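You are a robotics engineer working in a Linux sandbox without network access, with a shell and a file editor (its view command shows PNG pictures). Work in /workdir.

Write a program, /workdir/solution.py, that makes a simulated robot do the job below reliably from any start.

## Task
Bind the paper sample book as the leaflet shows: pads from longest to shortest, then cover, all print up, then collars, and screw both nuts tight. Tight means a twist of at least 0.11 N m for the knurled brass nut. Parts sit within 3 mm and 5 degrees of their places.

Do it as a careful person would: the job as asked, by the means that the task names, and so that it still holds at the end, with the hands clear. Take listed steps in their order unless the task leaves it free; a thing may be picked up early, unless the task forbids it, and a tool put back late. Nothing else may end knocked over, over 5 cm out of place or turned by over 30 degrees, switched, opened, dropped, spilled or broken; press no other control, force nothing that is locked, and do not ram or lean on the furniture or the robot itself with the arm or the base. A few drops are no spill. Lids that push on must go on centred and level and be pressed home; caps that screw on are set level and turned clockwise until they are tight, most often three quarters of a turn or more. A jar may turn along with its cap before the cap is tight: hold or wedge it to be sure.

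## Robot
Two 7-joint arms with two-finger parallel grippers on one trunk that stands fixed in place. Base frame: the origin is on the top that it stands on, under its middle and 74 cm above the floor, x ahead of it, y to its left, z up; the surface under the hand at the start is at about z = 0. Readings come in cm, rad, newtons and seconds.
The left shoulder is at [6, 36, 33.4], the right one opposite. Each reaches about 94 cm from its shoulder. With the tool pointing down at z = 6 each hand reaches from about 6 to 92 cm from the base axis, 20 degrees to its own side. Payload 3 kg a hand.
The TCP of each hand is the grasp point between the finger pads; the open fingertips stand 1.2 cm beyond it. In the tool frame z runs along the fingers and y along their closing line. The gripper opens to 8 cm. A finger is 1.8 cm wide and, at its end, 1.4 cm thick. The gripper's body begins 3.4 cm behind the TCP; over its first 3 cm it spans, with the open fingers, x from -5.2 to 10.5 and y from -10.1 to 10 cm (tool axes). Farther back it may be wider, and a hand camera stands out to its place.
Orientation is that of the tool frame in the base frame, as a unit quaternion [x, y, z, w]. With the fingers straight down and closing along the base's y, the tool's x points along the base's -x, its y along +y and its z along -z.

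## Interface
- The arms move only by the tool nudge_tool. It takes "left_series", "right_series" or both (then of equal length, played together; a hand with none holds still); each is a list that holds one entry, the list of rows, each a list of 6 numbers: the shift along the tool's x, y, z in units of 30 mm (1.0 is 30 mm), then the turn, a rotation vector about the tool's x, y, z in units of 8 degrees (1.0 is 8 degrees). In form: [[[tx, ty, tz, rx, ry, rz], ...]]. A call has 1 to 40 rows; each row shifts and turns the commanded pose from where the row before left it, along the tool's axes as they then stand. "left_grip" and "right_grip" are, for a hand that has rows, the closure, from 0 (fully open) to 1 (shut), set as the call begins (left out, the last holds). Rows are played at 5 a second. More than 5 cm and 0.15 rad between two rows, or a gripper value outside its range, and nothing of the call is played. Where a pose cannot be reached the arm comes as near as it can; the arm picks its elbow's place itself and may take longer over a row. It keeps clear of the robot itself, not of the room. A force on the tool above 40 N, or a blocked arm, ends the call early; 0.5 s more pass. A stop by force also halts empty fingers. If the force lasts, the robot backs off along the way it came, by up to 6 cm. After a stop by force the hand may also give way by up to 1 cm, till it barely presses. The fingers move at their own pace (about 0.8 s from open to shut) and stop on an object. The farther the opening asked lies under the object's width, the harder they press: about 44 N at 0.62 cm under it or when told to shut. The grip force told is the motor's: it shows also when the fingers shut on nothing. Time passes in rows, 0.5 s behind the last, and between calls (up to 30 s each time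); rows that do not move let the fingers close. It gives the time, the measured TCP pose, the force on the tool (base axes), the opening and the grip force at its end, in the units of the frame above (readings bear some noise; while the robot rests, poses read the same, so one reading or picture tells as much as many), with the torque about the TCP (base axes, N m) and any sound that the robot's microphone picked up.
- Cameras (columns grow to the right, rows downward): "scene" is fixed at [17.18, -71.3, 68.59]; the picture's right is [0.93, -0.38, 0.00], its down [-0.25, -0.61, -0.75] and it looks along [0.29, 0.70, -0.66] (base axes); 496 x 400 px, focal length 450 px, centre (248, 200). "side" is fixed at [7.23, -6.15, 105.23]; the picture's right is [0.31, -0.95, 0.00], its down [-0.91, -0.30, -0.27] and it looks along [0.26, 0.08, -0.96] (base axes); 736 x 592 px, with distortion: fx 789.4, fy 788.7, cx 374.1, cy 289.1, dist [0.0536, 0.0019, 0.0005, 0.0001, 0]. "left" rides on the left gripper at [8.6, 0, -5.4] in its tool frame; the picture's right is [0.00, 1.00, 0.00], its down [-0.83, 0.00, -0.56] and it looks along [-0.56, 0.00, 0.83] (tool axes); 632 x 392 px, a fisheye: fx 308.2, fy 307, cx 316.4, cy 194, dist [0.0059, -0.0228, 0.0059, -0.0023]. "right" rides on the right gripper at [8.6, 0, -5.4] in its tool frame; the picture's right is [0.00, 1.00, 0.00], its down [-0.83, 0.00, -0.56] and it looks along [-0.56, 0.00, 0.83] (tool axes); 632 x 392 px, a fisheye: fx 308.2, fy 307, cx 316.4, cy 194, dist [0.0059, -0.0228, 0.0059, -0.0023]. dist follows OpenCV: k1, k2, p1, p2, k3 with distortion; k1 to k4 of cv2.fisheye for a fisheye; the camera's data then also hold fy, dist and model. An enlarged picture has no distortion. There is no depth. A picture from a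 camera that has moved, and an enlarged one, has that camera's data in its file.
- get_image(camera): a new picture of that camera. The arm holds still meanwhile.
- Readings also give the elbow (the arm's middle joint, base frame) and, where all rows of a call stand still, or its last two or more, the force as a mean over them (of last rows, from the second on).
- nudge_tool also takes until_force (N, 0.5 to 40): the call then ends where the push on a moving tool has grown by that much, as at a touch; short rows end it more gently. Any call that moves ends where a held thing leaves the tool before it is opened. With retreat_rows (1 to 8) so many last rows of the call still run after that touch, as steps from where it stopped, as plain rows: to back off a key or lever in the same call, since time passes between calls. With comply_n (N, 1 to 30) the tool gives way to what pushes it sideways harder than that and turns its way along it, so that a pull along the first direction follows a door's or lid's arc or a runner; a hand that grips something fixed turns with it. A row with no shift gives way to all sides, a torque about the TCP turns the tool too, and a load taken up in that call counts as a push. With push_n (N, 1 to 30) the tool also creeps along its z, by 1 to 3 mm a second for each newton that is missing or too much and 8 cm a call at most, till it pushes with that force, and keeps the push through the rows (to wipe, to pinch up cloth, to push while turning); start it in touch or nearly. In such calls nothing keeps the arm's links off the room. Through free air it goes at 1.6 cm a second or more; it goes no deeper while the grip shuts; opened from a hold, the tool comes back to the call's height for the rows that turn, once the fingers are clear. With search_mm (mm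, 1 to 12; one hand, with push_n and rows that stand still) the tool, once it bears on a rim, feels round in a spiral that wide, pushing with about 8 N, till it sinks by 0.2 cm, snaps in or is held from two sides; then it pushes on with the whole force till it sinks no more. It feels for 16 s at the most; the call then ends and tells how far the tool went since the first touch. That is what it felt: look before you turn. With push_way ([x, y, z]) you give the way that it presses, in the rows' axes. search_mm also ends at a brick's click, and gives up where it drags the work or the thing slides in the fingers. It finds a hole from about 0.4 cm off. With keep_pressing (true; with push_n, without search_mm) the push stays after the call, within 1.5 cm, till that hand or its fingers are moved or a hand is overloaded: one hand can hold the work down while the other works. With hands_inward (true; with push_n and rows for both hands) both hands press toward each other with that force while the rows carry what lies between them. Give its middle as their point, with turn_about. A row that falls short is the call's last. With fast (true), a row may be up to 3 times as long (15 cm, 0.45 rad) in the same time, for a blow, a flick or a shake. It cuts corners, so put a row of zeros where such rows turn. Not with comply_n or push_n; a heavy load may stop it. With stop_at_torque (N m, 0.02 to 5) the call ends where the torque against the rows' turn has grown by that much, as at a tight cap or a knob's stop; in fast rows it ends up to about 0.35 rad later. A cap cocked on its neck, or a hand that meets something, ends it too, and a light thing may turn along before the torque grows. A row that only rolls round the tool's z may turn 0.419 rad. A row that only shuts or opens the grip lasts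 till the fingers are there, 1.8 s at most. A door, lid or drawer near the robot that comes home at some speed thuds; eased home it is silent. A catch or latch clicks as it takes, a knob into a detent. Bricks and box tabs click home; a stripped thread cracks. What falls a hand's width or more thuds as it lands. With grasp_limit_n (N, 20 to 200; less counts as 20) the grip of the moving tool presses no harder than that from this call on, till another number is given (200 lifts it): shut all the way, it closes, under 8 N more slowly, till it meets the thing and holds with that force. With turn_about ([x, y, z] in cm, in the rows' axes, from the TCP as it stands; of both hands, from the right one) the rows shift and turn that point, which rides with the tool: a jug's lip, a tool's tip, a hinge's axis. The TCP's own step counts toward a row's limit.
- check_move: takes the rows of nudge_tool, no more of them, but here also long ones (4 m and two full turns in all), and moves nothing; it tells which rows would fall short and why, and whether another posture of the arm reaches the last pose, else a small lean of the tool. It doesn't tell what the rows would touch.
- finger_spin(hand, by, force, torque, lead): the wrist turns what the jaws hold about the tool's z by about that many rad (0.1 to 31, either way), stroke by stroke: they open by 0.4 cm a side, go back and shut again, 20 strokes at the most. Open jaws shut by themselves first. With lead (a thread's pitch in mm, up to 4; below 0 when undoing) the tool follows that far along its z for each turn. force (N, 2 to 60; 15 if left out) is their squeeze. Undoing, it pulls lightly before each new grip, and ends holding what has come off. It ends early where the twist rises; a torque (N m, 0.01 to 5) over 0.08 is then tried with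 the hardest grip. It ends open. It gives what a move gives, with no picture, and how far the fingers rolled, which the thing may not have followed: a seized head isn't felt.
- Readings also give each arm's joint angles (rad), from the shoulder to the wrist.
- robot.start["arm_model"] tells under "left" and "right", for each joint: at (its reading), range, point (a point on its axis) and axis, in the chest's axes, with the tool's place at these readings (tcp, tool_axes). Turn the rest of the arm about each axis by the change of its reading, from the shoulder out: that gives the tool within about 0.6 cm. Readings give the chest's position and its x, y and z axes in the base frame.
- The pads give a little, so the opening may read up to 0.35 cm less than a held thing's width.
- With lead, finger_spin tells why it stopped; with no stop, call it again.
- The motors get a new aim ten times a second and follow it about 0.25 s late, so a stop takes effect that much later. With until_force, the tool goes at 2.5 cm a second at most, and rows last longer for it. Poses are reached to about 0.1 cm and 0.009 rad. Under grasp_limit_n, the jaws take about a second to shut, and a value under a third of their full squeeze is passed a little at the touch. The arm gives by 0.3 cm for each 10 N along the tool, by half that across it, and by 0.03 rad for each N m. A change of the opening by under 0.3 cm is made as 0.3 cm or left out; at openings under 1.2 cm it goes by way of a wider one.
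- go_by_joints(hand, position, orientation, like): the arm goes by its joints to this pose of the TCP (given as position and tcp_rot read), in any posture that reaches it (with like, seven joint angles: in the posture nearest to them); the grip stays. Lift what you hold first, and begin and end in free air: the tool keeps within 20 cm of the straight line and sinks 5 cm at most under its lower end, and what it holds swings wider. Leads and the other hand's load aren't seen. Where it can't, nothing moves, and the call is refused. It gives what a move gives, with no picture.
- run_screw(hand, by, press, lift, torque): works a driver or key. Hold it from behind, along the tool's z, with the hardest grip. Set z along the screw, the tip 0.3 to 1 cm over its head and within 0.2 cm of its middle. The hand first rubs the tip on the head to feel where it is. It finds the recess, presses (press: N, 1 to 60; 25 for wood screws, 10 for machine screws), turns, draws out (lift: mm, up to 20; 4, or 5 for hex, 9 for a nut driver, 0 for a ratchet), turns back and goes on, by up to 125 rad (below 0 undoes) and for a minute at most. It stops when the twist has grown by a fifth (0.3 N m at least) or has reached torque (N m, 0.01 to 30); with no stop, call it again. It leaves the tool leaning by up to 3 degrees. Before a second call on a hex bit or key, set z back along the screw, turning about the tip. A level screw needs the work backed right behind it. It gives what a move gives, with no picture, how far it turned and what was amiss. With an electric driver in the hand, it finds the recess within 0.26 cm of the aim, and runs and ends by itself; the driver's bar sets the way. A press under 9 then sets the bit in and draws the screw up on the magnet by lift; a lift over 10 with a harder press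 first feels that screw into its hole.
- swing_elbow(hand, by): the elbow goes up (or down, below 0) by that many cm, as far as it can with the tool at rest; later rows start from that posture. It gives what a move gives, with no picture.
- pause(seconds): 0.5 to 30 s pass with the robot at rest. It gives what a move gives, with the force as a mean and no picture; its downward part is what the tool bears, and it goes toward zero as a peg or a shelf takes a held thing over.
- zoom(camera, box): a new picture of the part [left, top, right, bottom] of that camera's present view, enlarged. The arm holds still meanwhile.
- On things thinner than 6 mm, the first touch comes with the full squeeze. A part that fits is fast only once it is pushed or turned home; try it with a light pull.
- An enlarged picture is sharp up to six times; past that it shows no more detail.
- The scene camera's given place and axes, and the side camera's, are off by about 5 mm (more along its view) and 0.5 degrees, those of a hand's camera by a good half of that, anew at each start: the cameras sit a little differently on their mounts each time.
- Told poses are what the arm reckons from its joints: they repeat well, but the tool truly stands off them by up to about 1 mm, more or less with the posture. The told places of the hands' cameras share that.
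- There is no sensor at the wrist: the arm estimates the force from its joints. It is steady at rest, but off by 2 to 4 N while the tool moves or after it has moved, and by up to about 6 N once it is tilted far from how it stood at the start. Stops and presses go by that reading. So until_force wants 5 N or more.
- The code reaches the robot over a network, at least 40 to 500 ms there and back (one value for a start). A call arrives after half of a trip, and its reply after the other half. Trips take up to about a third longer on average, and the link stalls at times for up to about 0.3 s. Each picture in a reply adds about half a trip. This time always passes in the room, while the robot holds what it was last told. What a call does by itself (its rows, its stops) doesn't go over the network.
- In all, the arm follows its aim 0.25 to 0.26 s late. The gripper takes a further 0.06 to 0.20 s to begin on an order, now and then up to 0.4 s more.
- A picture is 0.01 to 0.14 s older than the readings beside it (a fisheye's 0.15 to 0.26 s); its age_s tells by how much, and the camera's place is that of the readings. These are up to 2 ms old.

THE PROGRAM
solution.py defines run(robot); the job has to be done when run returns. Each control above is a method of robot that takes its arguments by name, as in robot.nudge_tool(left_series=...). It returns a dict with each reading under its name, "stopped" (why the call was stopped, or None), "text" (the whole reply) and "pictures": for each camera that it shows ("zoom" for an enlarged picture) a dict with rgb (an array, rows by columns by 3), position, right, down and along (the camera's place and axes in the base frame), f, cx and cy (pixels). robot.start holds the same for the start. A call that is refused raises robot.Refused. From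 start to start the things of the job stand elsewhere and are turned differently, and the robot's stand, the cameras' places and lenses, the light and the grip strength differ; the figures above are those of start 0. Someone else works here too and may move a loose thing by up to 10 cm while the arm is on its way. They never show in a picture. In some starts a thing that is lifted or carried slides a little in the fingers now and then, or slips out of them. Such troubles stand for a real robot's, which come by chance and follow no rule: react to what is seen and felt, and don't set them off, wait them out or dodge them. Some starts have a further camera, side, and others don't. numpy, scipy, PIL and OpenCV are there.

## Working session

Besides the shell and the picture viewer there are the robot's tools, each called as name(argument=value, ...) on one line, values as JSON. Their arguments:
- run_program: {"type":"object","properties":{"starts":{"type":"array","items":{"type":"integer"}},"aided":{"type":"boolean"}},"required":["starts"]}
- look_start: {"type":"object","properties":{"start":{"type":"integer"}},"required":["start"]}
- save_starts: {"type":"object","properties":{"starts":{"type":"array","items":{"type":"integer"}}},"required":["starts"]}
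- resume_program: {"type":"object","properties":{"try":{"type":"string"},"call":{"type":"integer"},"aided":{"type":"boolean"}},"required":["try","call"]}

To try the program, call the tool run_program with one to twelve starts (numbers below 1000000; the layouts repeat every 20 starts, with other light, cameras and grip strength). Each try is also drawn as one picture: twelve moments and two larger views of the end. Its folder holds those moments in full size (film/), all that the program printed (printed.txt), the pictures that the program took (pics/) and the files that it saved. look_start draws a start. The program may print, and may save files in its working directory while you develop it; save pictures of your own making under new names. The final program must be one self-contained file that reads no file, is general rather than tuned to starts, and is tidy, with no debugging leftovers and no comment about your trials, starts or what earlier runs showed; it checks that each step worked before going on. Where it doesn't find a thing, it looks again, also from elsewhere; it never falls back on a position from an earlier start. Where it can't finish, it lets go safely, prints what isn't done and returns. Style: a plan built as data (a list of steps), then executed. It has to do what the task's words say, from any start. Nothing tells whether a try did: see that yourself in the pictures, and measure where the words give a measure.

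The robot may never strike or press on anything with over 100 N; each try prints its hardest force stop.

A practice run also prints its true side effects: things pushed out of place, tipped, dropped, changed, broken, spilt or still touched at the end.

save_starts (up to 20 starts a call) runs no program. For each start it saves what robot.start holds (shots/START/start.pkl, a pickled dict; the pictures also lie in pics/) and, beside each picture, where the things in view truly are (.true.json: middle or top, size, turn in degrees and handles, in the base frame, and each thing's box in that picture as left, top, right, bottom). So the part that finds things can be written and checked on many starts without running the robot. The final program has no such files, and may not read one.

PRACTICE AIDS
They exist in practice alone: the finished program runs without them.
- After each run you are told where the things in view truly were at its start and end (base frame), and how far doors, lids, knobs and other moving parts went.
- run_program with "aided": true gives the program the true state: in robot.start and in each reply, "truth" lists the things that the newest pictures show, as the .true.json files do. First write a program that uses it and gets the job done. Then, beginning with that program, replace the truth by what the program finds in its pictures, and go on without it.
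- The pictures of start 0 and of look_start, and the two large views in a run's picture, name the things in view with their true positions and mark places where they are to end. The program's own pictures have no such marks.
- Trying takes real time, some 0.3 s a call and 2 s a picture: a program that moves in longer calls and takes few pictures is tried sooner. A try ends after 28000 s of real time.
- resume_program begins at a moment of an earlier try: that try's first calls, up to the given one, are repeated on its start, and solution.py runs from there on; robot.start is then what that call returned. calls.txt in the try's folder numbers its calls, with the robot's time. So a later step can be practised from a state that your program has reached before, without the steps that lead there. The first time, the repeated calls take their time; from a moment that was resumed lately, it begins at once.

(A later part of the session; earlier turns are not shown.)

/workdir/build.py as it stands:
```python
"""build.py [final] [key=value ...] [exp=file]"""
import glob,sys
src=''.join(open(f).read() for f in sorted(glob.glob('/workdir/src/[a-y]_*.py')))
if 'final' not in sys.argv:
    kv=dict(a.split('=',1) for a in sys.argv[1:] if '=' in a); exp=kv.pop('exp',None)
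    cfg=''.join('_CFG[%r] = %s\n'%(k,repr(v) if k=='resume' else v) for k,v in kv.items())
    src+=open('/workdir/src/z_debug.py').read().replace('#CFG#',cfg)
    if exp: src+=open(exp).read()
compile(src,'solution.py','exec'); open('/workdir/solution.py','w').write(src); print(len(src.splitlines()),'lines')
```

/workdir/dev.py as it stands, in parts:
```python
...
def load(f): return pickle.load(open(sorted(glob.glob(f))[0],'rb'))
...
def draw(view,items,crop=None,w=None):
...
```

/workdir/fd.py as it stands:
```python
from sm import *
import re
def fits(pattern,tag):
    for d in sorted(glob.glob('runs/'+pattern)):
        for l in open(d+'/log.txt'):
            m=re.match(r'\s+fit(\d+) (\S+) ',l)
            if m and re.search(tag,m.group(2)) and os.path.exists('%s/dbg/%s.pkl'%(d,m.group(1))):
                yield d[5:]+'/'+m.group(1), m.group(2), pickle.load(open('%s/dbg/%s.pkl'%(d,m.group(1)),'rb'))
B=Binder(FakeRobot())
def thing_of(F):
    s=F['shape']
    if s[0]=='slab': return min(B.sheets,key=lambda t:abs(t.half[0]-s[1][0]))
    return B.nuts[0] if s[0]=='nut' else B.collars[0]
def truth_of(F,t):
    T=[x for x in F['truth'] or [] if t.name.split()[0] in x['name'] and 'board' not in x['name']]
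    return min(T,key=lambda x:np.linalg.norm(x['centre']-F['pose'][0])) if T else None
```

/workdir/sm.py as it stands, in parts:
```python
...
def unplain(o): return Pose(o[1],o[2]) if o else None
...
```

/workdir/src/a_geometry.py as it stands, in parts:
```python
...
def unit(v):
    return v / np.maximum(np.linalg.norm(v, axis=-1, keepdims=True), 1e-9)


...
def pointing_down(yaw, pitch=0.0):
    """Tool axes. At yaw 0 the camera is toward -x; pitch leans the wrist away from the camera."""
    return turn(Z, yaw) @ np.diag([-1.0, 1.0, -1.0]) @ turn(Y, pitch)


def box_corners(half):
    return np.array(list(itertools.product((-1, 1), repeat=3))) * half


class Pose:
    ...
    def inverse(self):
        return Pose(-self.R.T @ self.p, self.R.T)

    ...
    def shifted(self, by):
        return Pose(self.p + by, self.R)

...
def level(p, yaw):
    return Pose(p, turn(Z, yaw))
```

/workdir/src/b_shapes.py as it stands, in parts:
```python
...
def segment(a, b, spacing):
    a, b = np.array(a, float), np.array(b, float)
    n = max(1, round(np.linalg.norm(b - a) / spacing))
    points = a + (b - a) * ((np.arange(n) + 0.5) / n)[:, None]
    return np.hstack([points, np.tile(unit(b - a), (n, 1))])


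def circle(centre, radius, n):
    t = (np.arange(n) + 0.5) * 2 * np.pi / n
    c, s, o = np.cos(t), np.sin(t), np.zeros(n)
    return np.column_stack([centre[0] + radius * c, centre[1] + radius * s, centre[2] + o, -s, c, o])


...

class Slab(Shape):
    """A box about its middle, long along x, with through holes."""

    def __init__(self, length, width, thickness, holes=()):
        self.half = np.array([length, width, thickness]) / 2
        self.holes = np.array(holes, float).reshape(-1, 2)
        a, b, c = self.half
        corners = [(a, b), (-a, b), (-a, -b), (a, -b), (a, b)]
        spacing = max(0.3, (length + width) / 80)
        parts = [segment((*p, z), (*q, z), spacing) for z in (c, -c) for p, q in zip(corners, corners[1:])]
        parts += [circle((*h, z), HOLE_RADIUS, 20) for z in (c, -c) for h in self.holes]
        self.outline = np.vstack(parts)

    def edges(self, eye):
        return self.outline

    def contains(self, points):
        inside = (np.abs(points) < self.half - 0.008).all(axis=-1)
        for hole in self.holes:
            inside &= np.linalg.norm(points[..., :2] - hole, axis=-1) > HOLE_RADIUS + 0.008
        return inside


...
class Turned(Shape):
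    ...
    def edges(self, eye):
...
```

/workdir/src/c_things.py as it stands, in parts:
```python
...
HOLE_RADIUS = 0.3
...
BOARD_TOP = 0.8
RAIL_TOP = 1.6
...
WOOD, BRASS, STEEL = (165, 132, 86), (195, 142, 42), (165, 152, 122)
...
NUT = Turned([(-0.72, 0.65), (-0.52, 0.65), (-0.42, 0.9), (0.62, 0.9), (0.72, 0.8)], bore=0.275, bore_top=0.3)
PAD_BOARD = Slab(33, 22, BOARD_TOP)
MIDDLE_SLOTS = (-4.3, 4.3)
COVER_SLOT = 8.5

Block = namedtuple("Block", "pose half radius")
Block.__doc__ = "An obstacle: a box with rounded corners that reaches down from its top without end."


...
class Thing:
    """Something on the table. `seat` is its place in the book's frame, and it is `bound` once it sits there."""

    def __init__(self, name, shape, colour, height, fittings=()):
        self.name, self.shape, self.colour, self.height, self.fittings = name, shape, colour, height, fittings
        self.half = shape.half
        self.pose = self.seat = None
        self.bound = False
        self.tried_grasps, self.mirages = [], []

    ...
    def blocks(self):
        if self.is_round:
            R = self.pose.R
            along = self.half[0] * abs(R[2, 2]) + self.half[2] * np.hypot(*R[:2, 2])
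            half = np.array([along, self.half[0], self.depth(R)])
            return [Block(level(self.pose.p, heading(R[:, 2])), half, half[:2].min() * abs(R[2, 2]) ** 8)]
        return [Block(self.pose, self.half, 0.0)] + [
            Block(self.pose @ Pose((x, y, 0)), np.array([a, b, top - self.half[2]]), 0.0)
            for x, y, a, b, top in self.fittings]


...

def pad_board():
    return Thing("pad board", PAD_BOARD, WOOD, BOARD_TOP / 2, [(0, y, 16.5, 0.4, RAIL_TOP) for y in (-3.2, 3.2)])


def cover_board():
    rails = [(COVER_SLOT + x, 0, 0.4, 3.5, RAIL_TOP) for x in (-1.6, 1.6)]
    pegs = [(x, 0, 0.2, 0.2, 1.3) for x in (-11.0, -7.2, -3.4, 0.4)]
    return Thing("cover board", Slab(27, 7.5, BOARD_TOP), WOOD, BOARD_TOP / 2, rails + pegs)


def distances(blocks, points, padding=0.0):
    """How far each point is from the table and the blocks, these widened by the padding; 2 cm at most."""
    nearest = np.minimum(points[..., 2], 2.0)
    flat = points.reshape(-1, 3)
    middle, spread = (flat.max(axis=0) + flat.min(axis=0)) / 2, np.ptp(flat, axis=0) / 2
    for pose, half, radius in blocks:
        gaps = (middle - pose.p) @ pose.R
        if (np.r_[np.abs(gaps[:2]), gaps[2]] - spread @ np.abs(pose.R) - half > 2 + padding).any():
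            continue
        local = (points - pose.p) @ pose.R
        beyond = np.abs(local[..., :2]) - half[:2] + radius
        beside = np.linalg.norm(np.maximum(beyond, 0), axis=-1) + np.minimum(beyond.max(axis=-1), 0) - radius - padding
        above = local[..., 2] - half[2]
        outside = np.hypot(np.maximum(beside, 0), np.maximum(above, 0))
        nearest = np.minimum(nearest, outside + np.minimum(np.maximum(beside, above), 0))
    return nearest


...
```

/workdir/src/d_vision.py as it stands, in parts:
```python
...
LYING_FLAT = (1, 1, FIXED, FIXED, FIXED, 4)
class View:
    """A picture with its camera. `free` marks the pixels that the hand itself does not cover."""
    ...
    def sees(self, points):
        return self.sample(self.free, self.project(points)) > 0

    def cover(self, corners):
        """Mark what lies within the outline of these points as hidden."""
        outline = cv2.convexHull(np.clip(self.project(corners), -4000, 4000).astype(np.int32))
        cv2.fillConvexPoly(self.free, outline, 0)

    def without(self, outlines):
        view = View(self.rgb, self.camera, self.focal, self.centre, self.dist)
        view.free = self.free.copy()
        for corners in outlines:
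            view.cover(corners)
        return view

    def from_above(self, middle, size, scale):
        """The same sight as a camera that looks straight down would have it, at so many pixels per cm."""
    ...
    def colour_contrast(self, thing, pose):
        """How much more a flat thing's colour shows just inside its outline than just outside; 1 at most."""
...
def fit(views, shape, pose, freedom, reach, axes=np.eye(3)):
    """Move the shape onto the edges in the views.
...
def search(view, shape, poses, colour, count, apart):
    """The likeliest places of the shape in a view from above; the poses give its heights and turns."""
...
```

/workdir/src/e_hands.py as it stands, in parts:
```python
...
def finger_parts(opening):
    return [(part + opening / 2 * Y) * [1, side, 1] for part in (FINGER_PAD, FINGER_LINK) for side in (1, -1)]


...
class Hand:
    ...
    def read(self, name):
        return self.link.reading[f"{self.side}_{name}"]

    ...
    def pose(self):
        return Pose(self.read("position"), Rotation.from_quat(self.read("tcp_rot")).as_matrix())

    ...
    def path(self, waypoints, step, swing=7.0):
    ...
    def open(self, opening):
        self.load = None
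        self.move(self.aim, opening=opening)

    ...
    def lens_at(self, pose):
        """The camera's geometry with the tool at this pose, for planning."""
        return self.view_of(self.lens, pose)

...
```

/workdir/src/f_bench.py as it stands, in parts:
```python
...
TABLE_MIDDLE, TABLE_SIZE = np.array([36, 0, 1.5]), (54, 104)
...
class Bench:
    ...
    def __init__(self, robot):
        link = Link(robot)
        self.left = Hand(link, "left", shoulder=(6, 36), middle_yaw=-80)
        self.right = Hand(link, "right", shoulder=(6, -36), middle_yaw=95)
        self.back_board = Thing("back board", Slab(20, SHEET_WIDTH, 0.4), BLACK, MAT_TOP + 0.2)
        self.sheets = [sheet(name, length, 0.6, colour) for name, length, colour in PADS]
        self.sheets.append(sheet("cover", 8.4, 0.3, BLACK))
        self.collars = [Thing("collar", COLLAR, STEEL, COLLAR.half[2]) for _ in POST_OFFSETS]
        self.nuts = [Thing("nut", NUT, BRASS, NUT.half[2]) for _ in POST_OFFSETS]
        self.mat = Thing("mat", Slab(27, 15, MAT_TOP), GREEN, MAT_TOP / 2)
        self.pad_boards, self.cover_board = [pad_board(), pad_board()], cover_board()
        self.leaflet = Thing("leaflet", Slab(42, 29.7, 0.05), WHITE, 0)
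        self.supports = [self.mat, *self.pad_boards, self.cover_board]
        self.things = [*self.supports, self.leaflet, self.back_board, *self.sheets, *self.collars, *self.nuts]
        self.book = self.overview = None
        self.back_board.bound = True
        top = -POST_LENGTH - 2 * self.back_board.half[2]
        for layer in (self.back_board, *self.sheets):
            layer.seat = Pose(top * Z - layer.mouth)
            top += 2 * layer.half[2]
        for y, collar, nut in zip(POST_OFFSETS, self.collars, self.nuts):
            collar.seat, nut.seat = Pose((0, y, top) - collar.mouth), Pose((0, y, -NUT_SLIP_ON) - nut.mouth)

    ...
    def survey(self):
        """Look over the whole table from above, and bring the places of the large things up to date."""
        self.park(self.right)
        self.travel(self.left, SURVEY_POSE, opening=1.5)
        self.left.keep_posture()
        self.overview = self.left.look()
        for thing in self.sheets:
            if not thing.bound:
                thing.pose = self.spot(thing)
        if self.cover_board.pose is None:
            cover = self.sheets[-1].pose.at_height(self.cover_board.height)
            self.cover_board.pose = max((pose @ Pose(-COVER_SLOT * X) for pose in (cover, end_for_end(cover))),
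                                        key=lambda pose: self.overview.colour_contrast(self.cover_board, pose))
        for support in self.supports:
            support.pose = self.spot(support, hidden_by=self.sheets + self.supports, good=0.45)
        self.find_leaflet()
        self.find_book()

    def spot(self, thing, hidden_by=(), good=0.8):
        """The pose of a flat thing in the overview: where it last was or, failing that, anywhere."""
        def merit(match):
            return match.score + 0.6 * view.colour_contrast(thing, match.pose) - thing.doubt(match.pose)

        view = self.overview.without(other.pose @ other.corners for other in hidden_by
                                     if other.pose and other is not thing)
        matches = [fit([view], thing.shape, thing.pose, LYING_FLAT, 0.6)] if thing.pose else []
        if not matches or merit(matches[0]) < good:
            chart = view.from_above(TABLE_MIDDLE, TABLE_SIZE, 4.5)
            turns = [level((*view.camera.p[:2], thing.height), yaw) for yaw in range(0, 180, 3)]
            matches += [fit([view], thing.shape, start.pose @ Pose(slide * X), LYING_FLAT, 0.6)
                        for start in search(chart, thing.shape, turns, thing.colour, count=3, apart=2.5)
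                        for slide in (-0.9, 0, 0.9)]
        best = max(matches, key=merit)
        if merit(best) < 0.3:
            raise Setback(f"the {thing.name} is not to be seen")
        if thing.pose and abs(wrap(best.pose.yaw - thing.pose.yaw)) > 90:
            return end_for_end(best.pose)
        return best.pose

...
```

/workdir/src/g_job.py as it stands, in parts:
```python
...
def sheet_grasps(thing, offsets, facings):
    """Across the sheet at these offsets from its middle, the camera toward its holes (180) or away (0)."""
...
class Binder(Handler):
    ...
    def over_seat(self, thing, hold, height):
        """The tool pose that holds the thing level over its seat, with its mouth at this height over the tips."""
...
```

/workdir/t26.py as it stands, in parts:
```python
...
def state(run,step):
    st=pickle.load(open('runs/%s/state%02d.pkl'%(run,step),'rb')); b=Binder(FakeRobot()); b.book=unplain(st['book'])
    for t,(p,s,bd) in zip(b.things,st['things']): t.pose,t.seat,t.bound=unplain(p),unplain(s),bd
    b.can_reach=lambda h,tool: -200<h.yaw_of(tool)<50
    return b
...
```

```bash
cd /workdir && python3 - <<'EOF'
p='src/b_shapes.py'; s=open(p).read()
old=s[s.index("class Slab(Shape):"):s.index("    def edges(self, eye):\n        return self.outline")]
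new='''class Slab(Shape):
    """A box about its middle, long along x, with through holes and with ribs (middle, half sizes) on its top."""

    def __init__(self, length, width, thickness, holes=(), ribs=()):
        self.half = np.array([length, width, thickness]) / 2
        self.holes = np.array(holes, float).reshape(-1, 2)
        self.ribs = [(np.array([x, y, (thickness + c) / 2]), np.array([a, b, c / 2])) for x, y, a, b, c in ribs]
        spacing = max(0.3, (length + width) / 80)
        parts = [rectangle(side * self.half * Z, self.half, spacing) for side in (1, -1)]
        parts += [circle((*hole, side * self.half[2]), HOLE_RADIUS, 20) for side in (1, -1) for hole in self.holes]
        parts += [rectangle(middle + half * Z, half, spacing) for middle, half in self.ribs]
        self.outline = np.vstack(parts)

'''
s=s.replace(old,new)
s=s.replace('''def circle(centre, radius, n):''','''def rectangle(centre, half, spacing):
    corners = centre + np.array([(1, 1, 0), (-1, 1, 0), (-1, -1, 0), (1, -1, 0), (1, 1, 0)]) * half
    return np.vstack([segment(a, b, spacing) for a, b in zip(corners, corners[1:])])


def circle(centre, radius, n):''')
s=s.replace('with ribs (middle, half sizes) on its top','with ribs (x, y, half sizes, height) on its top')
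open(p,'w').write(s)

p='src/c_things.py'; s=open(p).read()
s=s.replace('''PAD_BOARD = Slab(33, 22, BOARD_TOP)
MIDDLE_SLOTS = (-4.3, 4.3)
COVER_SLOT = 8.5
''','''MIDDLE_SLOTS = (-4.3, 4.3)
COVER_SLOT = 8.5
PAD_BOARD = Slab(33, 22, BOARD_TOP, ribs=[(0, y, 16.5, 0.4, RAIL_TOP - BOARD_TOP) for y in (-3.2, 3.2)])
COVER_RAILS = [(COVER_SLOT + x, 0, 0.4, 3.5, RAIL_TOP - BOARD_TOP) for x in (-1.6, 1.6)]
COVER_BOARD = Slab(27, 7.5, BOARD_TOP, ribs=COVER_RAILS + [(x, 0, 0.2, 0.2, 0.5) for x in (-11.0, -7.2, -3.4, 0.4)])
''')
s=s.replace('''    def __init__(self, name, shape, colour, height, fittings=()):
        self.name, self.shape, self.colour, self.height, self.fittings = name, shape, colour, height, fittings
''','''    def __init__(self, name, shape, colour, height):
        self.name, self.shape, self.colour, self.height = name, shape, colour, height
''')
s=s.replace('''        return [Block(self.pose, self.half, 0.0)] + [
            Block(self.pose @ Pose((x, y, 0)), np.array([a, b, top - self.half[2]]), 0.0)
            for x, y, a, b, top in self.fittings]
''','''        return [Block(self.pose @ Pose(middle), half, 0.0) for middle, half in [((0, 0, 0), self.half), *self.shape.ribs]]
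''')
old=s[s.index("def pad_board():"):s.index("def distances(")]
s=s.replace(old,'')
open(p,'w').write(s)

p='src/f_bench.py'; s=open(p).read()
s=s.replace('''        self.pad_boards, self.cover_board = [pad_board(), pad_board()], cover_board()
''','''        self.pad_boards = [Thing("pad board", PAD_BOARD, WOOD, BOARD_TOP / 2) for _ in range(2)]
        self.cover_board = Thing("cover board", COVER_BOARD, WOOD, BOARD_TOP / 2)
''')
old=s[s.index("        view = self.overview.without(other.pose"):s.index("        best = max(matches, key=merit)")]
new='''        def fits_around(pose):
            nudges = (0 * X, X, -X, Y, -Y) if thing in self.supports else (0 * X, X, -X)
            return [fit([view], thing.shape, pose @ Pose(nudge), LYING_FLAT, 0.6) for nudge in nudges]

        view = self.overview.without(other.pose @ other.corners for other in hidden_by
                                     if other.pose and other is not thing)
        matches = fits_around(thing.pose) if thing.pose else []
        if max(map(merit, matches), default=0) < good:
            chart = view.from_above(TABLE_MIDDLE, TABLE_SIZE, 4.5)
            turns = [level((*view.camera.p[:2], thing.height), yaw) for yaw in range(0, 180, 3)]
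            for start in search(chart, thing.shape, turns, thing.colour, count=3, apart=2.5):
                matches += fits_around(start.pose)
'''
s=s.replace(old,new)
open(p,'w').write(s)
EOF
python3 build.py final
cat > t33.py <<'EOF'
from t26 import *
import json,sys
def overviews(run):
    for j in sorted(glob.glob('runs/%s/pics/*_left.json'%run)):
        c=json.load(open(j))
        if np.linalg.norm(np.array(c['position'])-(15.4,0,35.4))<1.2: yield j,c
def view_of(b,run,j,c,cal=True):
    st=pickle.load(open('runs/%s/state01.pkl'%run,'rb')); h=b.left; lens=st['hands'][0]['lens']; c['rgb']=cv2.imread(j[:-4]+'png')[...,::-1].copy()
    st0=pickle.load(open('runs/%s/state00.pkl'%run,'rb')); m0=unplain(st0['hands'][0]['mount']); m1=unplain(st['hands'][0]['mount'])
    cam=Pose(c['position'],Rotation.from_matrix(np.column_stack([c['right'],c['down'],c['along']])).as_matrix())
    tool=cam@m0.inverse; v=View(c['rgb'],tool@(m1 if cal else m0),np.array([c['f'],c['fy']]),np.array([c['cx'],c['cy']])-0.5,c['dist'])
    for part in finger_parts(1.5): v.cover(tool@part)
    v.free[v.rgb.max(axis=2)<5]=0
    return v
if __name__=='__main__':
  for run in sorted(os.path.basename(d) for d in glob.glob('runs/'+sys.argv[1])):
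    O=list(overviews(run)); b=state(run,1); out=[]
    for k,cal in ((0,False),(1,True)):
        b.overview=view_of(b,run,*O[k],cal); t0=time.time()
        if k==0:
            for s in b.pad_boards+[b.mat]: s.pose=None
        for s in b.supports: s.pose=b.spot(s,hidden_by=b.sheets+b.supports,good=0.45)
        v=b.overview.without(t.pose@t.corners for t in b.sheets)
        out.append(' '.join('%s%s%.0f(%.2f)'%(t.name[0],np.round(t.pose.p[:2],1),t.pose.yaw,fit([v],t.shape,t.pose,LYING_FLAT,0.3).score) for t in b.supports[1:])+' %.1fs'%(time.time()-t0))
    print(run,out[1],flush=True)
EOF
timeout 570 python3 t33.py '035*'; timeout 300 python3 t33.py '033*'
```

```text
1663 lines
035_start42 p[36.3 30.5]0(0.71) p[ 36.5 -26.5]0(0.68) c[44.6  2.3]87(0.49) 0.6s
035_start50 p[36.6 30.5]-0(0.65) p[ 36.5 -26.5]-0(0.64) c[44.1  2. ]90(0.51) 0.6s
035_start52 p[36.4 30.4]-0(0.71) p[ 36.4 -26.6]0(0.72) c[43.9  1.9]90(0.50) 0.5s
035_start54 p[36.2 30.7]0(0.64) p[ 36.5 -26.2]0(0.52) c[43.8  2.3]89(0.53) 0.5s
035_start57 p[ 36.4 -26.6]0(0.72) p[36.3 30.3]-0(0.73) c[43.7  1.9]90(0.45) 0.6s
035_start58 p[36.2 26. ]-0(0.72) p[ 36.4 -30.9]0(0.62) c[43.7 -3. ]90(0.63) 0.5s
035_start63 p[36.2 22.8]-0(0.37) p[ 36.3 -26.3]0(0.54) c[43.6  2.2]90(0.51) 0.5s
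035_start64 p[ 36.1 -23.7]-0(0.36) p[36.5 25.5]0(0.76) c[44.2 -2.9]91(0.62) 0.5s
033_start41 p[36.2 29. ]0(0.67) p[ 36.8 -28. ]1(0.65) c[43.8  2.1]90(0.47) 0.5s
033_start42 p[35.7 30.5]0(0.73) p[ 36.5 -26.5]0(0.69) c[44.6  2.3]87(0.48) 0.5s
033_start43 p[36.2 30.7]0(0.71) p[ 36.6 -26.4]0(0.67) c[44.   2.2]90(0.61) 0.5s
033_start44 p[36.5 17.7]-0(0.38) p[ 36.6 -31.6]-0(0.67) c[44.  -3.1]90(0.67) 0.5s
033_start45 p[36.5 25.4]-0(0.76) p[ 36.6 -31.6]0(0.73) c[44.5 -2.4]87(0.58) 0.5s
033_start46 p[35.4 34.5]1(0.65) p[ 36.8 -22.5]1(0.60) c[43.8  7.3]90(0.49) 0.5s
033_start50 p[36.6 22.6]0(0.36) p[ 36.5 -26.6]-0(0.61) c[44.1  1.9]90(0.55) 0.5s
033_start52 p[35.7 30.3]-0(0.56) p[ 36.5 -26.7]0(0.74) c[43.9  1.9]90(0.55) 0.5s
033_start54 p[36.4 30.9]-1(0.73) p[ 36.3 -26.3]0(0.62) c[43.8  2.2]90(0.51) 0.5s
033_start57 p[36.3 30.3]-0(0.66) p[ 36.4 -26.6]0(0.68) c[43.7  1.9]90(0.50) 0.5s
033_start58 p[36.2 26. ]-0(0.73) p[ 36.4 -30.9]0(0.63) c[43.7 -3.1]90(0.62) 0.5s
033_start59 p[ 35.9 -24.5]0(0.34) p[35.7 23.8]-0(0.62) c[43.7 -2.8]90(0.61) 0.5s
```

```bash
cd /workdir && cat > t34.py <<'EOF'
from t33 import *
ims=[]
for run in ('035_start63','035_start64','033_start44','033_start50','033_start59'):
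    O=list(overviews(run)); b=state(run,1); b.overview=view_of(b,run,*O[0],False); b.mat.pose=b.spot(b.mat,hidden_by=b.sheets)
    true=[s.pose for s in b.pad_boards]
    for s in b.pad_boards: s.pose=None
    for thing in b.pad_boards:
        view=b.overview.without(o.pose@o.corners for o in b.sheets+b.supports if o.pose and o is not thing)
        chart=view.from_above(TABLE_MIDDLE,TABLE_SIZE,4.5); turns=[level((*view.camera.p[:2],thing.height),yaw) for yaw in range(0,180,3)]
        S=search(chart,thing.shape,turns,thing.colour,count=6,apart=2.5)
        print(run,[(np.round(m.pose.p[:2],1).tolist(),round(m.pose.yaw),round(m.score,2),round(fit([view],thing.shape,m.pose,LYING_FLAT,0.6).score,2),round(float(view.colour_contrast(thing,m.pose)),2)) for m in S])
        thing.pose=b.spot(thing,hidden_by=b.sheets+b.supports,good=0.45); print('   ->',thing.pose.p,[t.p for t in true])
    im=draw(chart,[(thing.shape,thing.pose)]); im[chart.free==0]//=3; ims.append(im)
cv2.imwrite('/tmp/m.png',cv2.resize(np.hstack(ims),None,fx=1.4,fy=1.4))
EOF
python3 t34.py
```

```text
035_start63 [([36.1, 23.2], 0, 0.42, 0.46, 0.3), ([36.1, 16.5], 0, 0.4, 0.38, 0.25), ([36.1, -18.6], 0, 0.37, 0.39, 0.3), ([36.1, -11.9], 0, 0.37, 0.32, 0.22), ([36.1, 31.2], 0, 0.35, 0.64, 0.49), ([41.6, 2.5], 90, 0.35, 0.34, 0.21)]
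   -> [36.021 23.065  0.4  ] [array([ 36.32 , -26.356,   0.4  ]), array([36.322, 31.012,  0.4  ])]
035_start63 [([36.1, -18.6], 0, 0.38, 0.39, 0.3), ([36.1, -11.9], 0, 0.38, 0.32, 0.22), ([36.1, -26.8], 0, 0.35, 0.63, 0.57), ([36.3, -34.9], 0, 0.27, 0.17, 0.34), ([22.6, -32.1], 90, 0.26, 0.2, 0.33), ([36.1, -15.1], 0, 0.24, 0.21, 0.25)]
   -> [ 36.089 -26.478   0.4  ] [array([ 36.32 , -26.356,   0.4  ]), array([36.322, 31.012,  0.4  ])]
035_start64 [([36.6, 17.7], 0, 0.41, 0.35, 0.33), ([36.8, -24.5], 0, 0.39, 0.46, 0.2), ([36.8, 11.2], 0, 0.39, 0.3, 0.26), ([36.6, 26.2], 0, 0.38, 0.58, 0.71), ([36.8, -17.9], 0, 0.37, 0.34, 0.15), ([36.8, -32.8], 0, 0.33, 0.52, 0.54)]
   -> [ 36.419 -24.448   0.4  ] [array([ 36.796, -33.052,   0.4  ]), array([36.556, 25.591,  0.4  ])]
035_start64 [([36.6, 17.7], 0, 0.42, 0.36, 0.33), ([36.8, 11.2], 0, 0.4, 0.31, 0.26), ([36.6, 26.2], 0, 0.39, 0.59, 0.71), ([38.8, 25.9], 0, 0.29, 0.47, 0.49), ([36.3, 20.0], 3, 0.27, 0.34, 0.34), ([39.1, -41.3], 0, 0.27, 0.15, 0.13)]
   -> [36.273 26.066  0.4  ] [array([ 36.796, -33.052,   0.4  ]), array([36.556, 25.591,  0.4  ])]
033_start44 [([36.3, -23.9], 0, 0.44, 0.44, 0.42), ([41.8, -3.2], 90, 0.43, 0.27, 0.09), ([36.1, 17.4], 0, 0.43, 0.47, 0.37), ([36.3, 25.2], 0, 0.42, 0.74, 0.64), ([36.3, -17.4], 0, 0.42, 0.37, 0.29), ([36.3, -32.1], 0, 0.41, 0.73, 0.73)]
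   -> [36.366 17.516  0.4  ] [array([ 36.661, -31.735,   0.4  ]), array([36.499, 25.396,  0.4  ])]
033_start44 [([36.3, -23.9], 0, 0.45, 0.45, 0.42), ([36.3, -17.4], 0, 0.42, 0.38, 0.29), ([36.3, -32.1], 0, 0.42, 0.74, 0.73), ([36.3, -40.4], 0, 0.32, 0.18, 0.4), ([36.3, -26.4], 0, 0.3, 0.31, 0.48), ([36.6, -21.6], 9, 0.3, 0.26, 0.21)]
   -> [ 36.241 -31.887   0.4  ] [array([ 36.661, -31.735,   0.4  ]), array([36.499, 25.396,  0.4  ])]
033_start50 [([36.6, 22.7], 0, 0.44, 0.45, 0.42), ([36.6, 16.1], 0, 0.42, 0.37, 0.32), ([36.6, -18.8], 0, 0.41, 0.42, 0.38), ([36.6, -12.2], 0, 0.4, 0.32, 0.3), ([36.6, 30.7], 0, 0.39, 0.64, 0.65), ([36.6, -27.1], 0, 0.37, 0.67, 0.73)]
   -> [36.485 22.721  0.4  ] [array([ 36.543, -26.561,   0.4  ]), array([36.652, 30.441,  0.4  ])]
033_start50 [([36.6, -18.8], 0, 0.42, 0.43, 0.38), ([36.6, -12.2], 0, 0.4, 0.32, 0.3), ([36.6, -27.1], 0, 0.38, 0.68, 0.73), ([36.6, -35.1], 0, 0.29, 0.2, 0.41), ([36.3, -16.5], 6, 0.28, 0.2, 0.24), ([36.3, -21.1], 0, 0.27, 0.28, 0.41)]
   -> [ 36.408 -26.698   0.4  ] [array([ 36.543, -26.561,   0.4  ]), array([36.652, 30.441,  0.4  ])]
033_start59 [([36.1, -25.5], 0, 0.43, 0.43, 0.38), ([35.9, -18.8], 0, 0.43, 0.32, 0.31), ([36.1, 9.4], 0, 0.42, 0.37, 0.36), ([36.1, 15.8], 0, 0.41, 0.4, 0.41), ([41.6, -4.4], 90, 0.41, 0.38, 0.26), ([36.1, 23.9], 0, 0.36, 0.76, 0.47)]
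   -> [ 36.16  -24.737   0.4  ] [array([36.421, 23.72 ,  0.4  ]), array([ 36.398, -33.088,   0.4  ])]
033_start59 [([36.1, 9.4], 0, 0.43, 0.38, 0.36), ([36.1, 15.8], 0, 0.42, 0.4, 0.41), ([36.1, 23.9], 0, 0.37, 0.76, 0.47), ([36.1, 32.1], 0, 0.33, 0.2, 0.42), ([22.1, 28.5], 93, 0.32, 0.18, 0.28), ([15.5, 27.8], 93, 0.3, 0.17, 0.31)]
   -> [36.051 23.795  0.4  ] [array([36.421, 23.72 ,  0.4  ]), array([ 36.398, -33.088,   0.4  ])]
```

View /tmp/m.png

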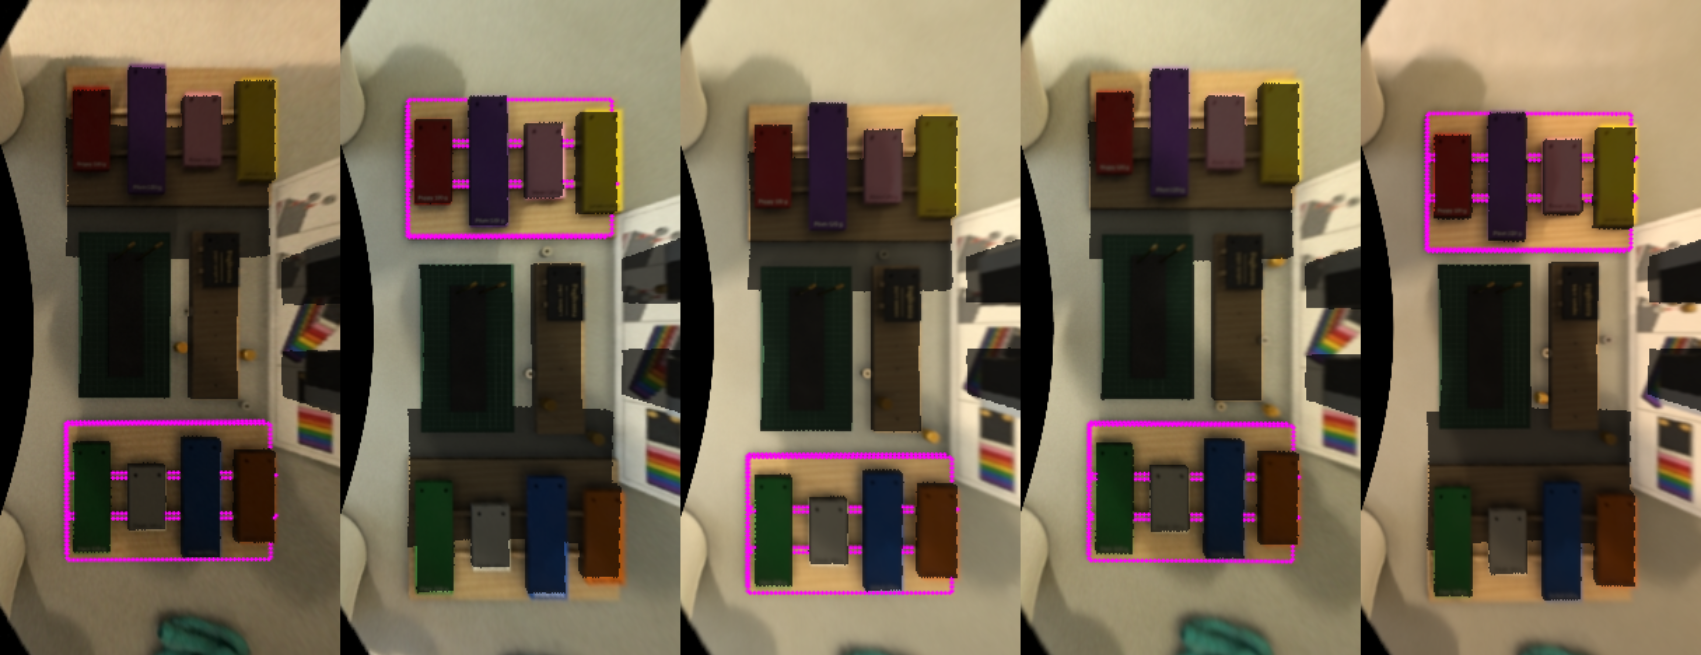

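```bash
cd /workdir && python3 - <<'EOF'
p='src/f_bench.py'; s=open(p).read()
s=s.replace("for start in search(chart, thing.shape, turns, thing.colour, count=3, apart=2.5):","for start in search(chart, Slab(*2 * thing.half), turns, thing.colour, count=4, apart=2.5):")
s=s.replace("hidden_by=self.sheets + self.supports, good=0.45)","hidden_by=self.sheets + self.supports, good=0.65)")
open(p,'w').write(s)
EOF
sed -i 's/good=0.45/good=0.65/; s/fit(\[v\],t.shape,t.pose,LYING_FLAT,0.3).score/fit([v],t.shape,t.pose,LYING_FLAT,0.3).score+0.6*v.colour_contrast(t,t.pose)/' t33.py; timeout 570 python3 t33.py '035*'; timeout 300 python3 t33.py '03[234]*'; grep -nE -B12 -A6 "hides the posts" runs/035_start64/log.txt | cut -c1-200
```

```text
035_start42 p[ 36.5 -26.5]0(1.13) p[36.3 30.5]0(1.09) c[44.6  2.3]87(0.95) 0.5s
035_start50 p[36.6 30.5]-0(1.03) p[ 36.5 -26.5]-0(1.08) c[44.1  2. ]90(0.97) 0.5s
035_start52 p[36.4 30.4]-0(1.16) p[ 36.4 -26.6]0(1.16) c[43.9  1.9]90(1.01) 0.5s
035_start54 p[36.2 30.7]0(1.10) p[ 36.5 -26.2]0(0.96) c[43.8  2.3]89(1.07) 0.5s
035_start57 p[ 36.4 -26.6]0(1.15) p[36.3 30.3]-0(1.16) c[43.7  1.9]90(0.95) 0.5s
035_start58 p[ 36.4 -30.9]0(1.04) p[36.2 26. ]-0(1.05) c[43.7 -3. ]90(0.95) 0.5s
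035_start63 p[ 36.3 -26.3]0(0.90) p[36.3 30.6]-0(0.97) c[43.6  2.2]90(0.89) 0.5s
035_start64 p[36.5 25.5]0(1.22) p[ 36.8 -31.6]0(1.18) c[44.2 -3. ]90(1.16) 0.5s
255-  chk-no reaches<can_reach<reachable hort: row 2, 3, 4 (row 2: the arm is stretched; short by 1.1 cm and 0.035 rad; no clear 
256-  chk-no reaches<can_reach<reachable hort: row 3, 4 (row 3: the arm is stretched; short by 6.4 cm and 0.0 rad; no clear postu
257-  chk-no reaches<can_reach<reachable hort: row 3, 4 (row 3: the arm is stretched; short by 2.0 cm and 0.0 rad; no clear postu
258-  grasp 2.6s left orange pad ('cost 0.80', '[-0.54 -0.00 0.77]', 'pitch -10', '[-0.17 0.00 -0.98]', 7.0)
259-  #258 l travel<pick_up<add_sheet t344.5 r450 [49.78 -31.95 6.13] y-90 p-10 o7.03/0 F[-0 0 -1] M[0.11 0.08 -0.12]    [0.65 1.26 0.64 0.95 -0.62 0.95 -0.38]
260-  fit066 refine<last_look<pick_up s0.84 [49.40 -31.53 1.79] y90.1 T0.2 0.1s vs orange paper [0.00 -0.03 -0.11] y-90 T0
261-  refined orange pad 0.83 [49.40 -31.52 1.90] y90.1 T0.0
262-  boards [('[36.73 -33.06]', np.float64(0.2)), ('[36.45 25.44]', np.float64(0.3)), ('[44.08 -2.97]', np.float64(90.6))]
263-  #260 l settle<pick_up<add_sheet t346.4 r452 [49.39 -32.03 4.22] y-90 p-10 o7.03/0 F[-1 1 2] M[-0.23 0.04 -0.04]    
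264-  #261 l feel<pick_up<add_sheet t349.9 r453 [49.39 -32.04 2.66] y-90 p-10 o7.03/0 F[0 -1 1] M[0.24 0.17 0.08]    
265-  #262 l close<pick_up<add_sheet t351.8 r454 [49.39 -32.05 2.68] y-90 p-10 o5.52/23 F[0 -1 1] M[0.27 0.19 0.08]    
266-  #263 l pick_up<add_sheet t353.5 r456 [49.47 -32.02 6.14] y-90 p-10 o5.52/23 F[-1 -1 -2] M[-0.01 0.21 -0.06]    
267:!! SETBACK the orange pad hides the posts
268-  #265 l clear_hands t356.4 r458 [49.41 -32.02 13.99] y-90 p-10 o5.52/23 F[-1 -0 -2] M[-0.19 0.16 -0.11]    
269-  #268 l travel<put_down<clear_hands t358.8 r459 [41.04 -33.59 6.17] y-90 p-10 o5.52/23 F[0 0 -2] M[-0.07 0.02 -0.03]    [0.66 1.14 0.64 1.22 -0.66 0.83 -0.20]
270-  #269 l put_down<clear_hands t360.1 r460 [41.06 -33.62 3.90] y-90 p-10 o5.52/23 F[0 2 0] M[-0.10 0.28 0.06]    
271-  #270 l feel<put_down<clear_hands t362.8 r462 [41.12 -33.58 2.71] y-90 p-10 o5.52/23 F[-2 1 1] M[0.11 0.01 0.11]    
272-  #271 l open<put_down<clear_hands t364.0 r463 [41.12 -33.57 2.71] y-90 p-10 o6.91/0 F[-1 1 1] M[0.10 0.03 0.09]    
273-  #272 l put_down<clear_hands t365.7 r464 [41.02 -33.53 6.17] y-90 p-10 o6.91/0 F[-1 -0 -1] M[0.16 0.25 -0.11]    Traceback (most recent call last):
  File "/workdir/t33.py", line 17, in <module>
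    O=list(overviews(run)); b=state(run,1); out=[]
                              ~~~~~^^^^^^^
  File "/workdir/t26.py", line 3, in state
    st=pickle.load(open('runs/%s/state%02d.pkl'%(run,step),'rb')); b=Binder(FakeRobot()); b.book=unplain(st['book'])
                   ~~~~^^^^^^^^^^^^^^^^^^^^^^^^^^^^^^^^^^^^^^^^^
FileNotFoundError: [Errno 2] No such file or directory: 'runs/032_start41/state01.pkl'
```

```bash
cd /workdir && timeout 300 python3 t33.py '03[34]*'; cat > t35.py <<'EOF'
from t26 import *
b=state('035_start64',5); hand=b.left; b.left.link.reading['left_opening']=5.5
tips = b.book @ box_corners((0.4, 2.2, 0.45)) - 0.45 * Z
for thing in b.sheets:
    row=[]
    for pitch in (-25,-10,0,10,20,30,40):
        res=[]
        for g in sheet_grasps(thing,(-1.4,0,1.4),[180]):
            if abs(np.degrees(np.arcsin(g.hold.inverse.R[2,0]))*(-1 if 0 else 1))==abs(pitch) or True:
                tool=level((0,0,0),90)@g.hold.inverse
                if round(np.degrees(np.arcsin((pointing_down(0,pitch))[2,0])))!=round(np.degrees(np.arcsin(tool.R[2,0]))) or g.opening!=7 or len(res)>=9: continue
                above=b.over_seat(thing,g.hold,0.9); ahead=unit(above.R[:,0]*(1,1,0)); ok='-'
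                for back,aside in ((2.4,0),(3.4,0),(4.5,0),(5.5,0),(0,6.8),(0,-6.8),(7,0),(9,0),(3,6.8)):
                    t=above.shifted(aside*above.R[:,1]-back*ahead); v=hand.lens_at(t); v.cover(t@g.hold@thing.corners)
                    if v.sees(tips).all(): ok='%g/%g'%(back,aside) if aside else '%g'%back; break
                res.append(ok)
        row.append('%d:'%pitch+','.join(res[::3]))
    print(thing.name[:6],'  '.join(row))
EOF
python3 t35.py
```

```text
033_start41 p[ 36.8 -28. ]1(1.09) p[36.2 29. ]0(1.07) c[43.8  2.1]90(0.94) 0.5s
033_start42 p[ 36.5 -26.5]0(1.14) p[35.7 30.5]0(1.10) c[44.6  2.3]87(0.95) 0.5s
033_start43 p[ 36.6 -26.4]0(1.15) p[36.2 30.7]0(1.17) c[44.   2.2]90(1.13) 0.5s
033_start44 p[ 36.6 -31.6]-0(1.11) p[36.5 25.4]-0(1.13) c[44.  -3.1]90(1.14) 0.5s
033_start45 p[ 36.6 -31.6]0(1.16) p[36.5 25.4]-0(1.21) c[44.5 -2.4]87(1.06) 0.5s
033_start46 p[35.4 34.5]1(1.03) p[ 36.8 -22.5]1(1.03) c[43.8  7.3]90(0.90) 0.5s
033_start50 p[ 36.5 -26.6]-0(1.05) p[36.6 30.4]-0(1.04) c[44.1  2. ]90(1.00) 0.5s
033_start52 p[35.7 30.3]-0(0.92) p[ 36.5 -26.7]0(1.19) c[43.9  1.9]90(1.07) 0.5s
033_start54 p[36.4 30.9]-1(1.20) p[ 36.3 -26.3]0(1.08) c[43.8  2.2]90(1.04) 0.5s
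033_start57 p[36.3 30.3]-0(1.09) p[ 36.4 -26.6]0(1.10) c[43.7  1.9]90(0.99) 0.5s
033_start58 p[ 36.4 -30.9]0(1.04) p[36.2 26. ]-0(1.06) c[43.7 -3.1]90(0.93) 0.5s
033_start59 p[35.7 23.8]-0(0.85) p[ 36.5 -33.1]0(0.98) c[43.7 -2.8]90(0.94) 0.5s
034_start42 p[ 36.6 -26.4]0(1.11) p[36.3 30.5]0(1.08) c[44.6  2.3]87(0.95) 0.5s
034_start43 p[36.3 30.6]0(1.16) p[ 36.6 -26.4]0(1.17) c[44.   2.2]90(1.07) 0.5s
034_start44 p[36.5 25.4]-0(1.11) p[ 36.5 -31.6]-0(1.16) c[43.9 -3. ]90(1.17) 0.5s
034_start50 p[ 36.5 -26.6]-0(1.06) p[36.6 30.5]-0(1.06) c[44.2  2. ]90(0.98) 0.5s
034_start52 p[36.4 30.4]-0(1.15) p[ 36.4 -26.6]0(1.18) c[43.9  1.9]90(1.01) 0.5s
034_start54 p[36.4 30.8]-1(1.10) p[ 36.4 -26.3]0(1.05) c[43.8  2.3]90(1.07) 0.5s
034_start57 p[ 36.4 -26.6]0(1.12) p[35.6 30.3]-0(0.90) c[43.7  2. ]90(1.01) 0.5s
034_start58 p[ 36.5 -31. ]0(1.04) p[36.2 26. ]-0(1.05) c[43.7 -3.1]90(0.99) 0.5s
purple -25:-,-,-  -10:-,0/6.8,0/6.8  0:-,0/6.8,0/6.8  10:-,0/6.8,0/6.8  20:0/6.8,0/6.8,2.4  30:0/6.8,0/6.8,3.4  40:0/6.8,3.4,3.4
blue p -25:-,-,-  -10:-,0/6.8,0/6.8  0:-,0/6.8,0/6.8  10:0/6.8,0/6.8,2.4  20:0/6.8,0/6.8,2.4  30:0/6.8,0/6.8,2.4  40:3.4,3.4,3.4
green  -25:-,-,2.4  -10:0/6.8,0/6.8,2.4  0:0/6.8,0/6.8,2.4  10:0/6.8,0/6.8,2.4  20:0/6.8,2.4,2.4  30:0/6.8,3.4,2.4  40:3.4,3.4,3.4
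yellow -25:-,-,2.4  -10:0/6.8,0/6.8,2.4  0:0/6.8,0/6.8,2.4  10:0/6.8,2.4,2.4  20:0/6.8,2.4,2.4  30:0/6.8,2.4,2.4  40:3.4,3.4,3.4
orange -25:-,2.4,2.4  -10:0/6.8,2.4,2.4  0:0/6.8,2.4,2.4  10:0/6.8,2.4,2.4  20:2.4,2.4,2.4  30:3.4,2.4,2.4  40:3.4,3.4,2.4
red pa -25:-,2.4,2.4  -10:0/6.8,2.4,2.4  0:0/6.8,2.4,2.4  10:2.4,2.4,2.4  20:2.4,2.4,2.4  30:2.4,2.4,2.4  40:3.4,3.4,2.4
pink p -25:2.4,2.4,2.4  -10:2.4,2.4,2.4  0:2.4,2.4,2.4  10:2.4,2.4,2.4  20:2.4,2.4,2.4  30:2.4,2.4,2.4  40:3.4,2.4,2.4
white  -25:2.4,2.4,2.4  -10:2.4,2.4,2.4  0:2.4,2.4,2.4  10:2.4,2.4,2.4  20:2.4,2.4,2.4  30:2.4,2.4,2.4  40:3.4,2.4,2.4
cover -25:2.4,2.4,2.4  -10:2.4,2.4,2.4  0:2.4,2.4,2.4  10:2.4,2.4,2.4  20:2.4,2.4,2.4  30:2.4,2.4,2.4  40:2.4,2.4,2.4
```

```bash
cd /workdir && sed -i 's/,(7,0),(9,0),(3,6.8))/,(-2.5,6.8),(-2.5,-6.8),(-5,7.5),(-5,-7.5))/' t35.py && python3 t35.py | head -6
```

```text
purple -25:-5/7.5,-,-  -10:-2.5/6.8,0/6.8,0/6.8  0:-2.5/6.8,0/6.8,0/6.8  10:-2.5/6.8,0/6.8,0/6.8  20:0/6.8,0/6.8,2.4  30:0/6.8,0/6.8,3.4  40:0/6.8,3.4,3.4
blue p -25:-5/7.5,-,-  -10:-2.5/6.8,0/6.8,0/6.8  0:-2.5/6.8,0/6.8,0/6.8  10:0/6.8,0/6.8,2.4  20:0/6.8,0/6.8,2.4  30:0/6.8,0/6.8,2.4  40:3.4,3.4,3.4
green  -25:-,-,2.4  -10:0/6.8,0/6.8,2.4  0:0/6.8,0/6.8,2.4  10:0/6.8,0/6.8,2.4  20:0/6.8,2.4,2.4  30:0/6.8,3.4,2.4  40:3.4,3.4,3.4
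yellow -25:-,-,2.4  -10:0/6.8,0/6.8,2.4  0:0/6.8,0/6.8,2.4  10:0/6.8,2.4,2.4  20:0/6.8,2.4,2.4  30:0/6.8,2.4,2.4  40:3.4,3.4,3.4
orange -25:-,2.4,2.4  -10:0/6.8,2.4,2.4  0:0/6.8,2.4,2.4  10:0/6.8,2.4,2.4  20:2.4,2.4,2.4  30:3.4,2.4,2.4  40:3.4,3.4,2.4
red pa -25:-,2.4,2.4  -10:0/6.8,2.4,2.4  0:0/6.8,2.4,2.4  10:2.4,2.4,2.4  20:2.4,2.4,2.4  30:2.4,2.4,2.4  40:3.4,3.4,2.4
```

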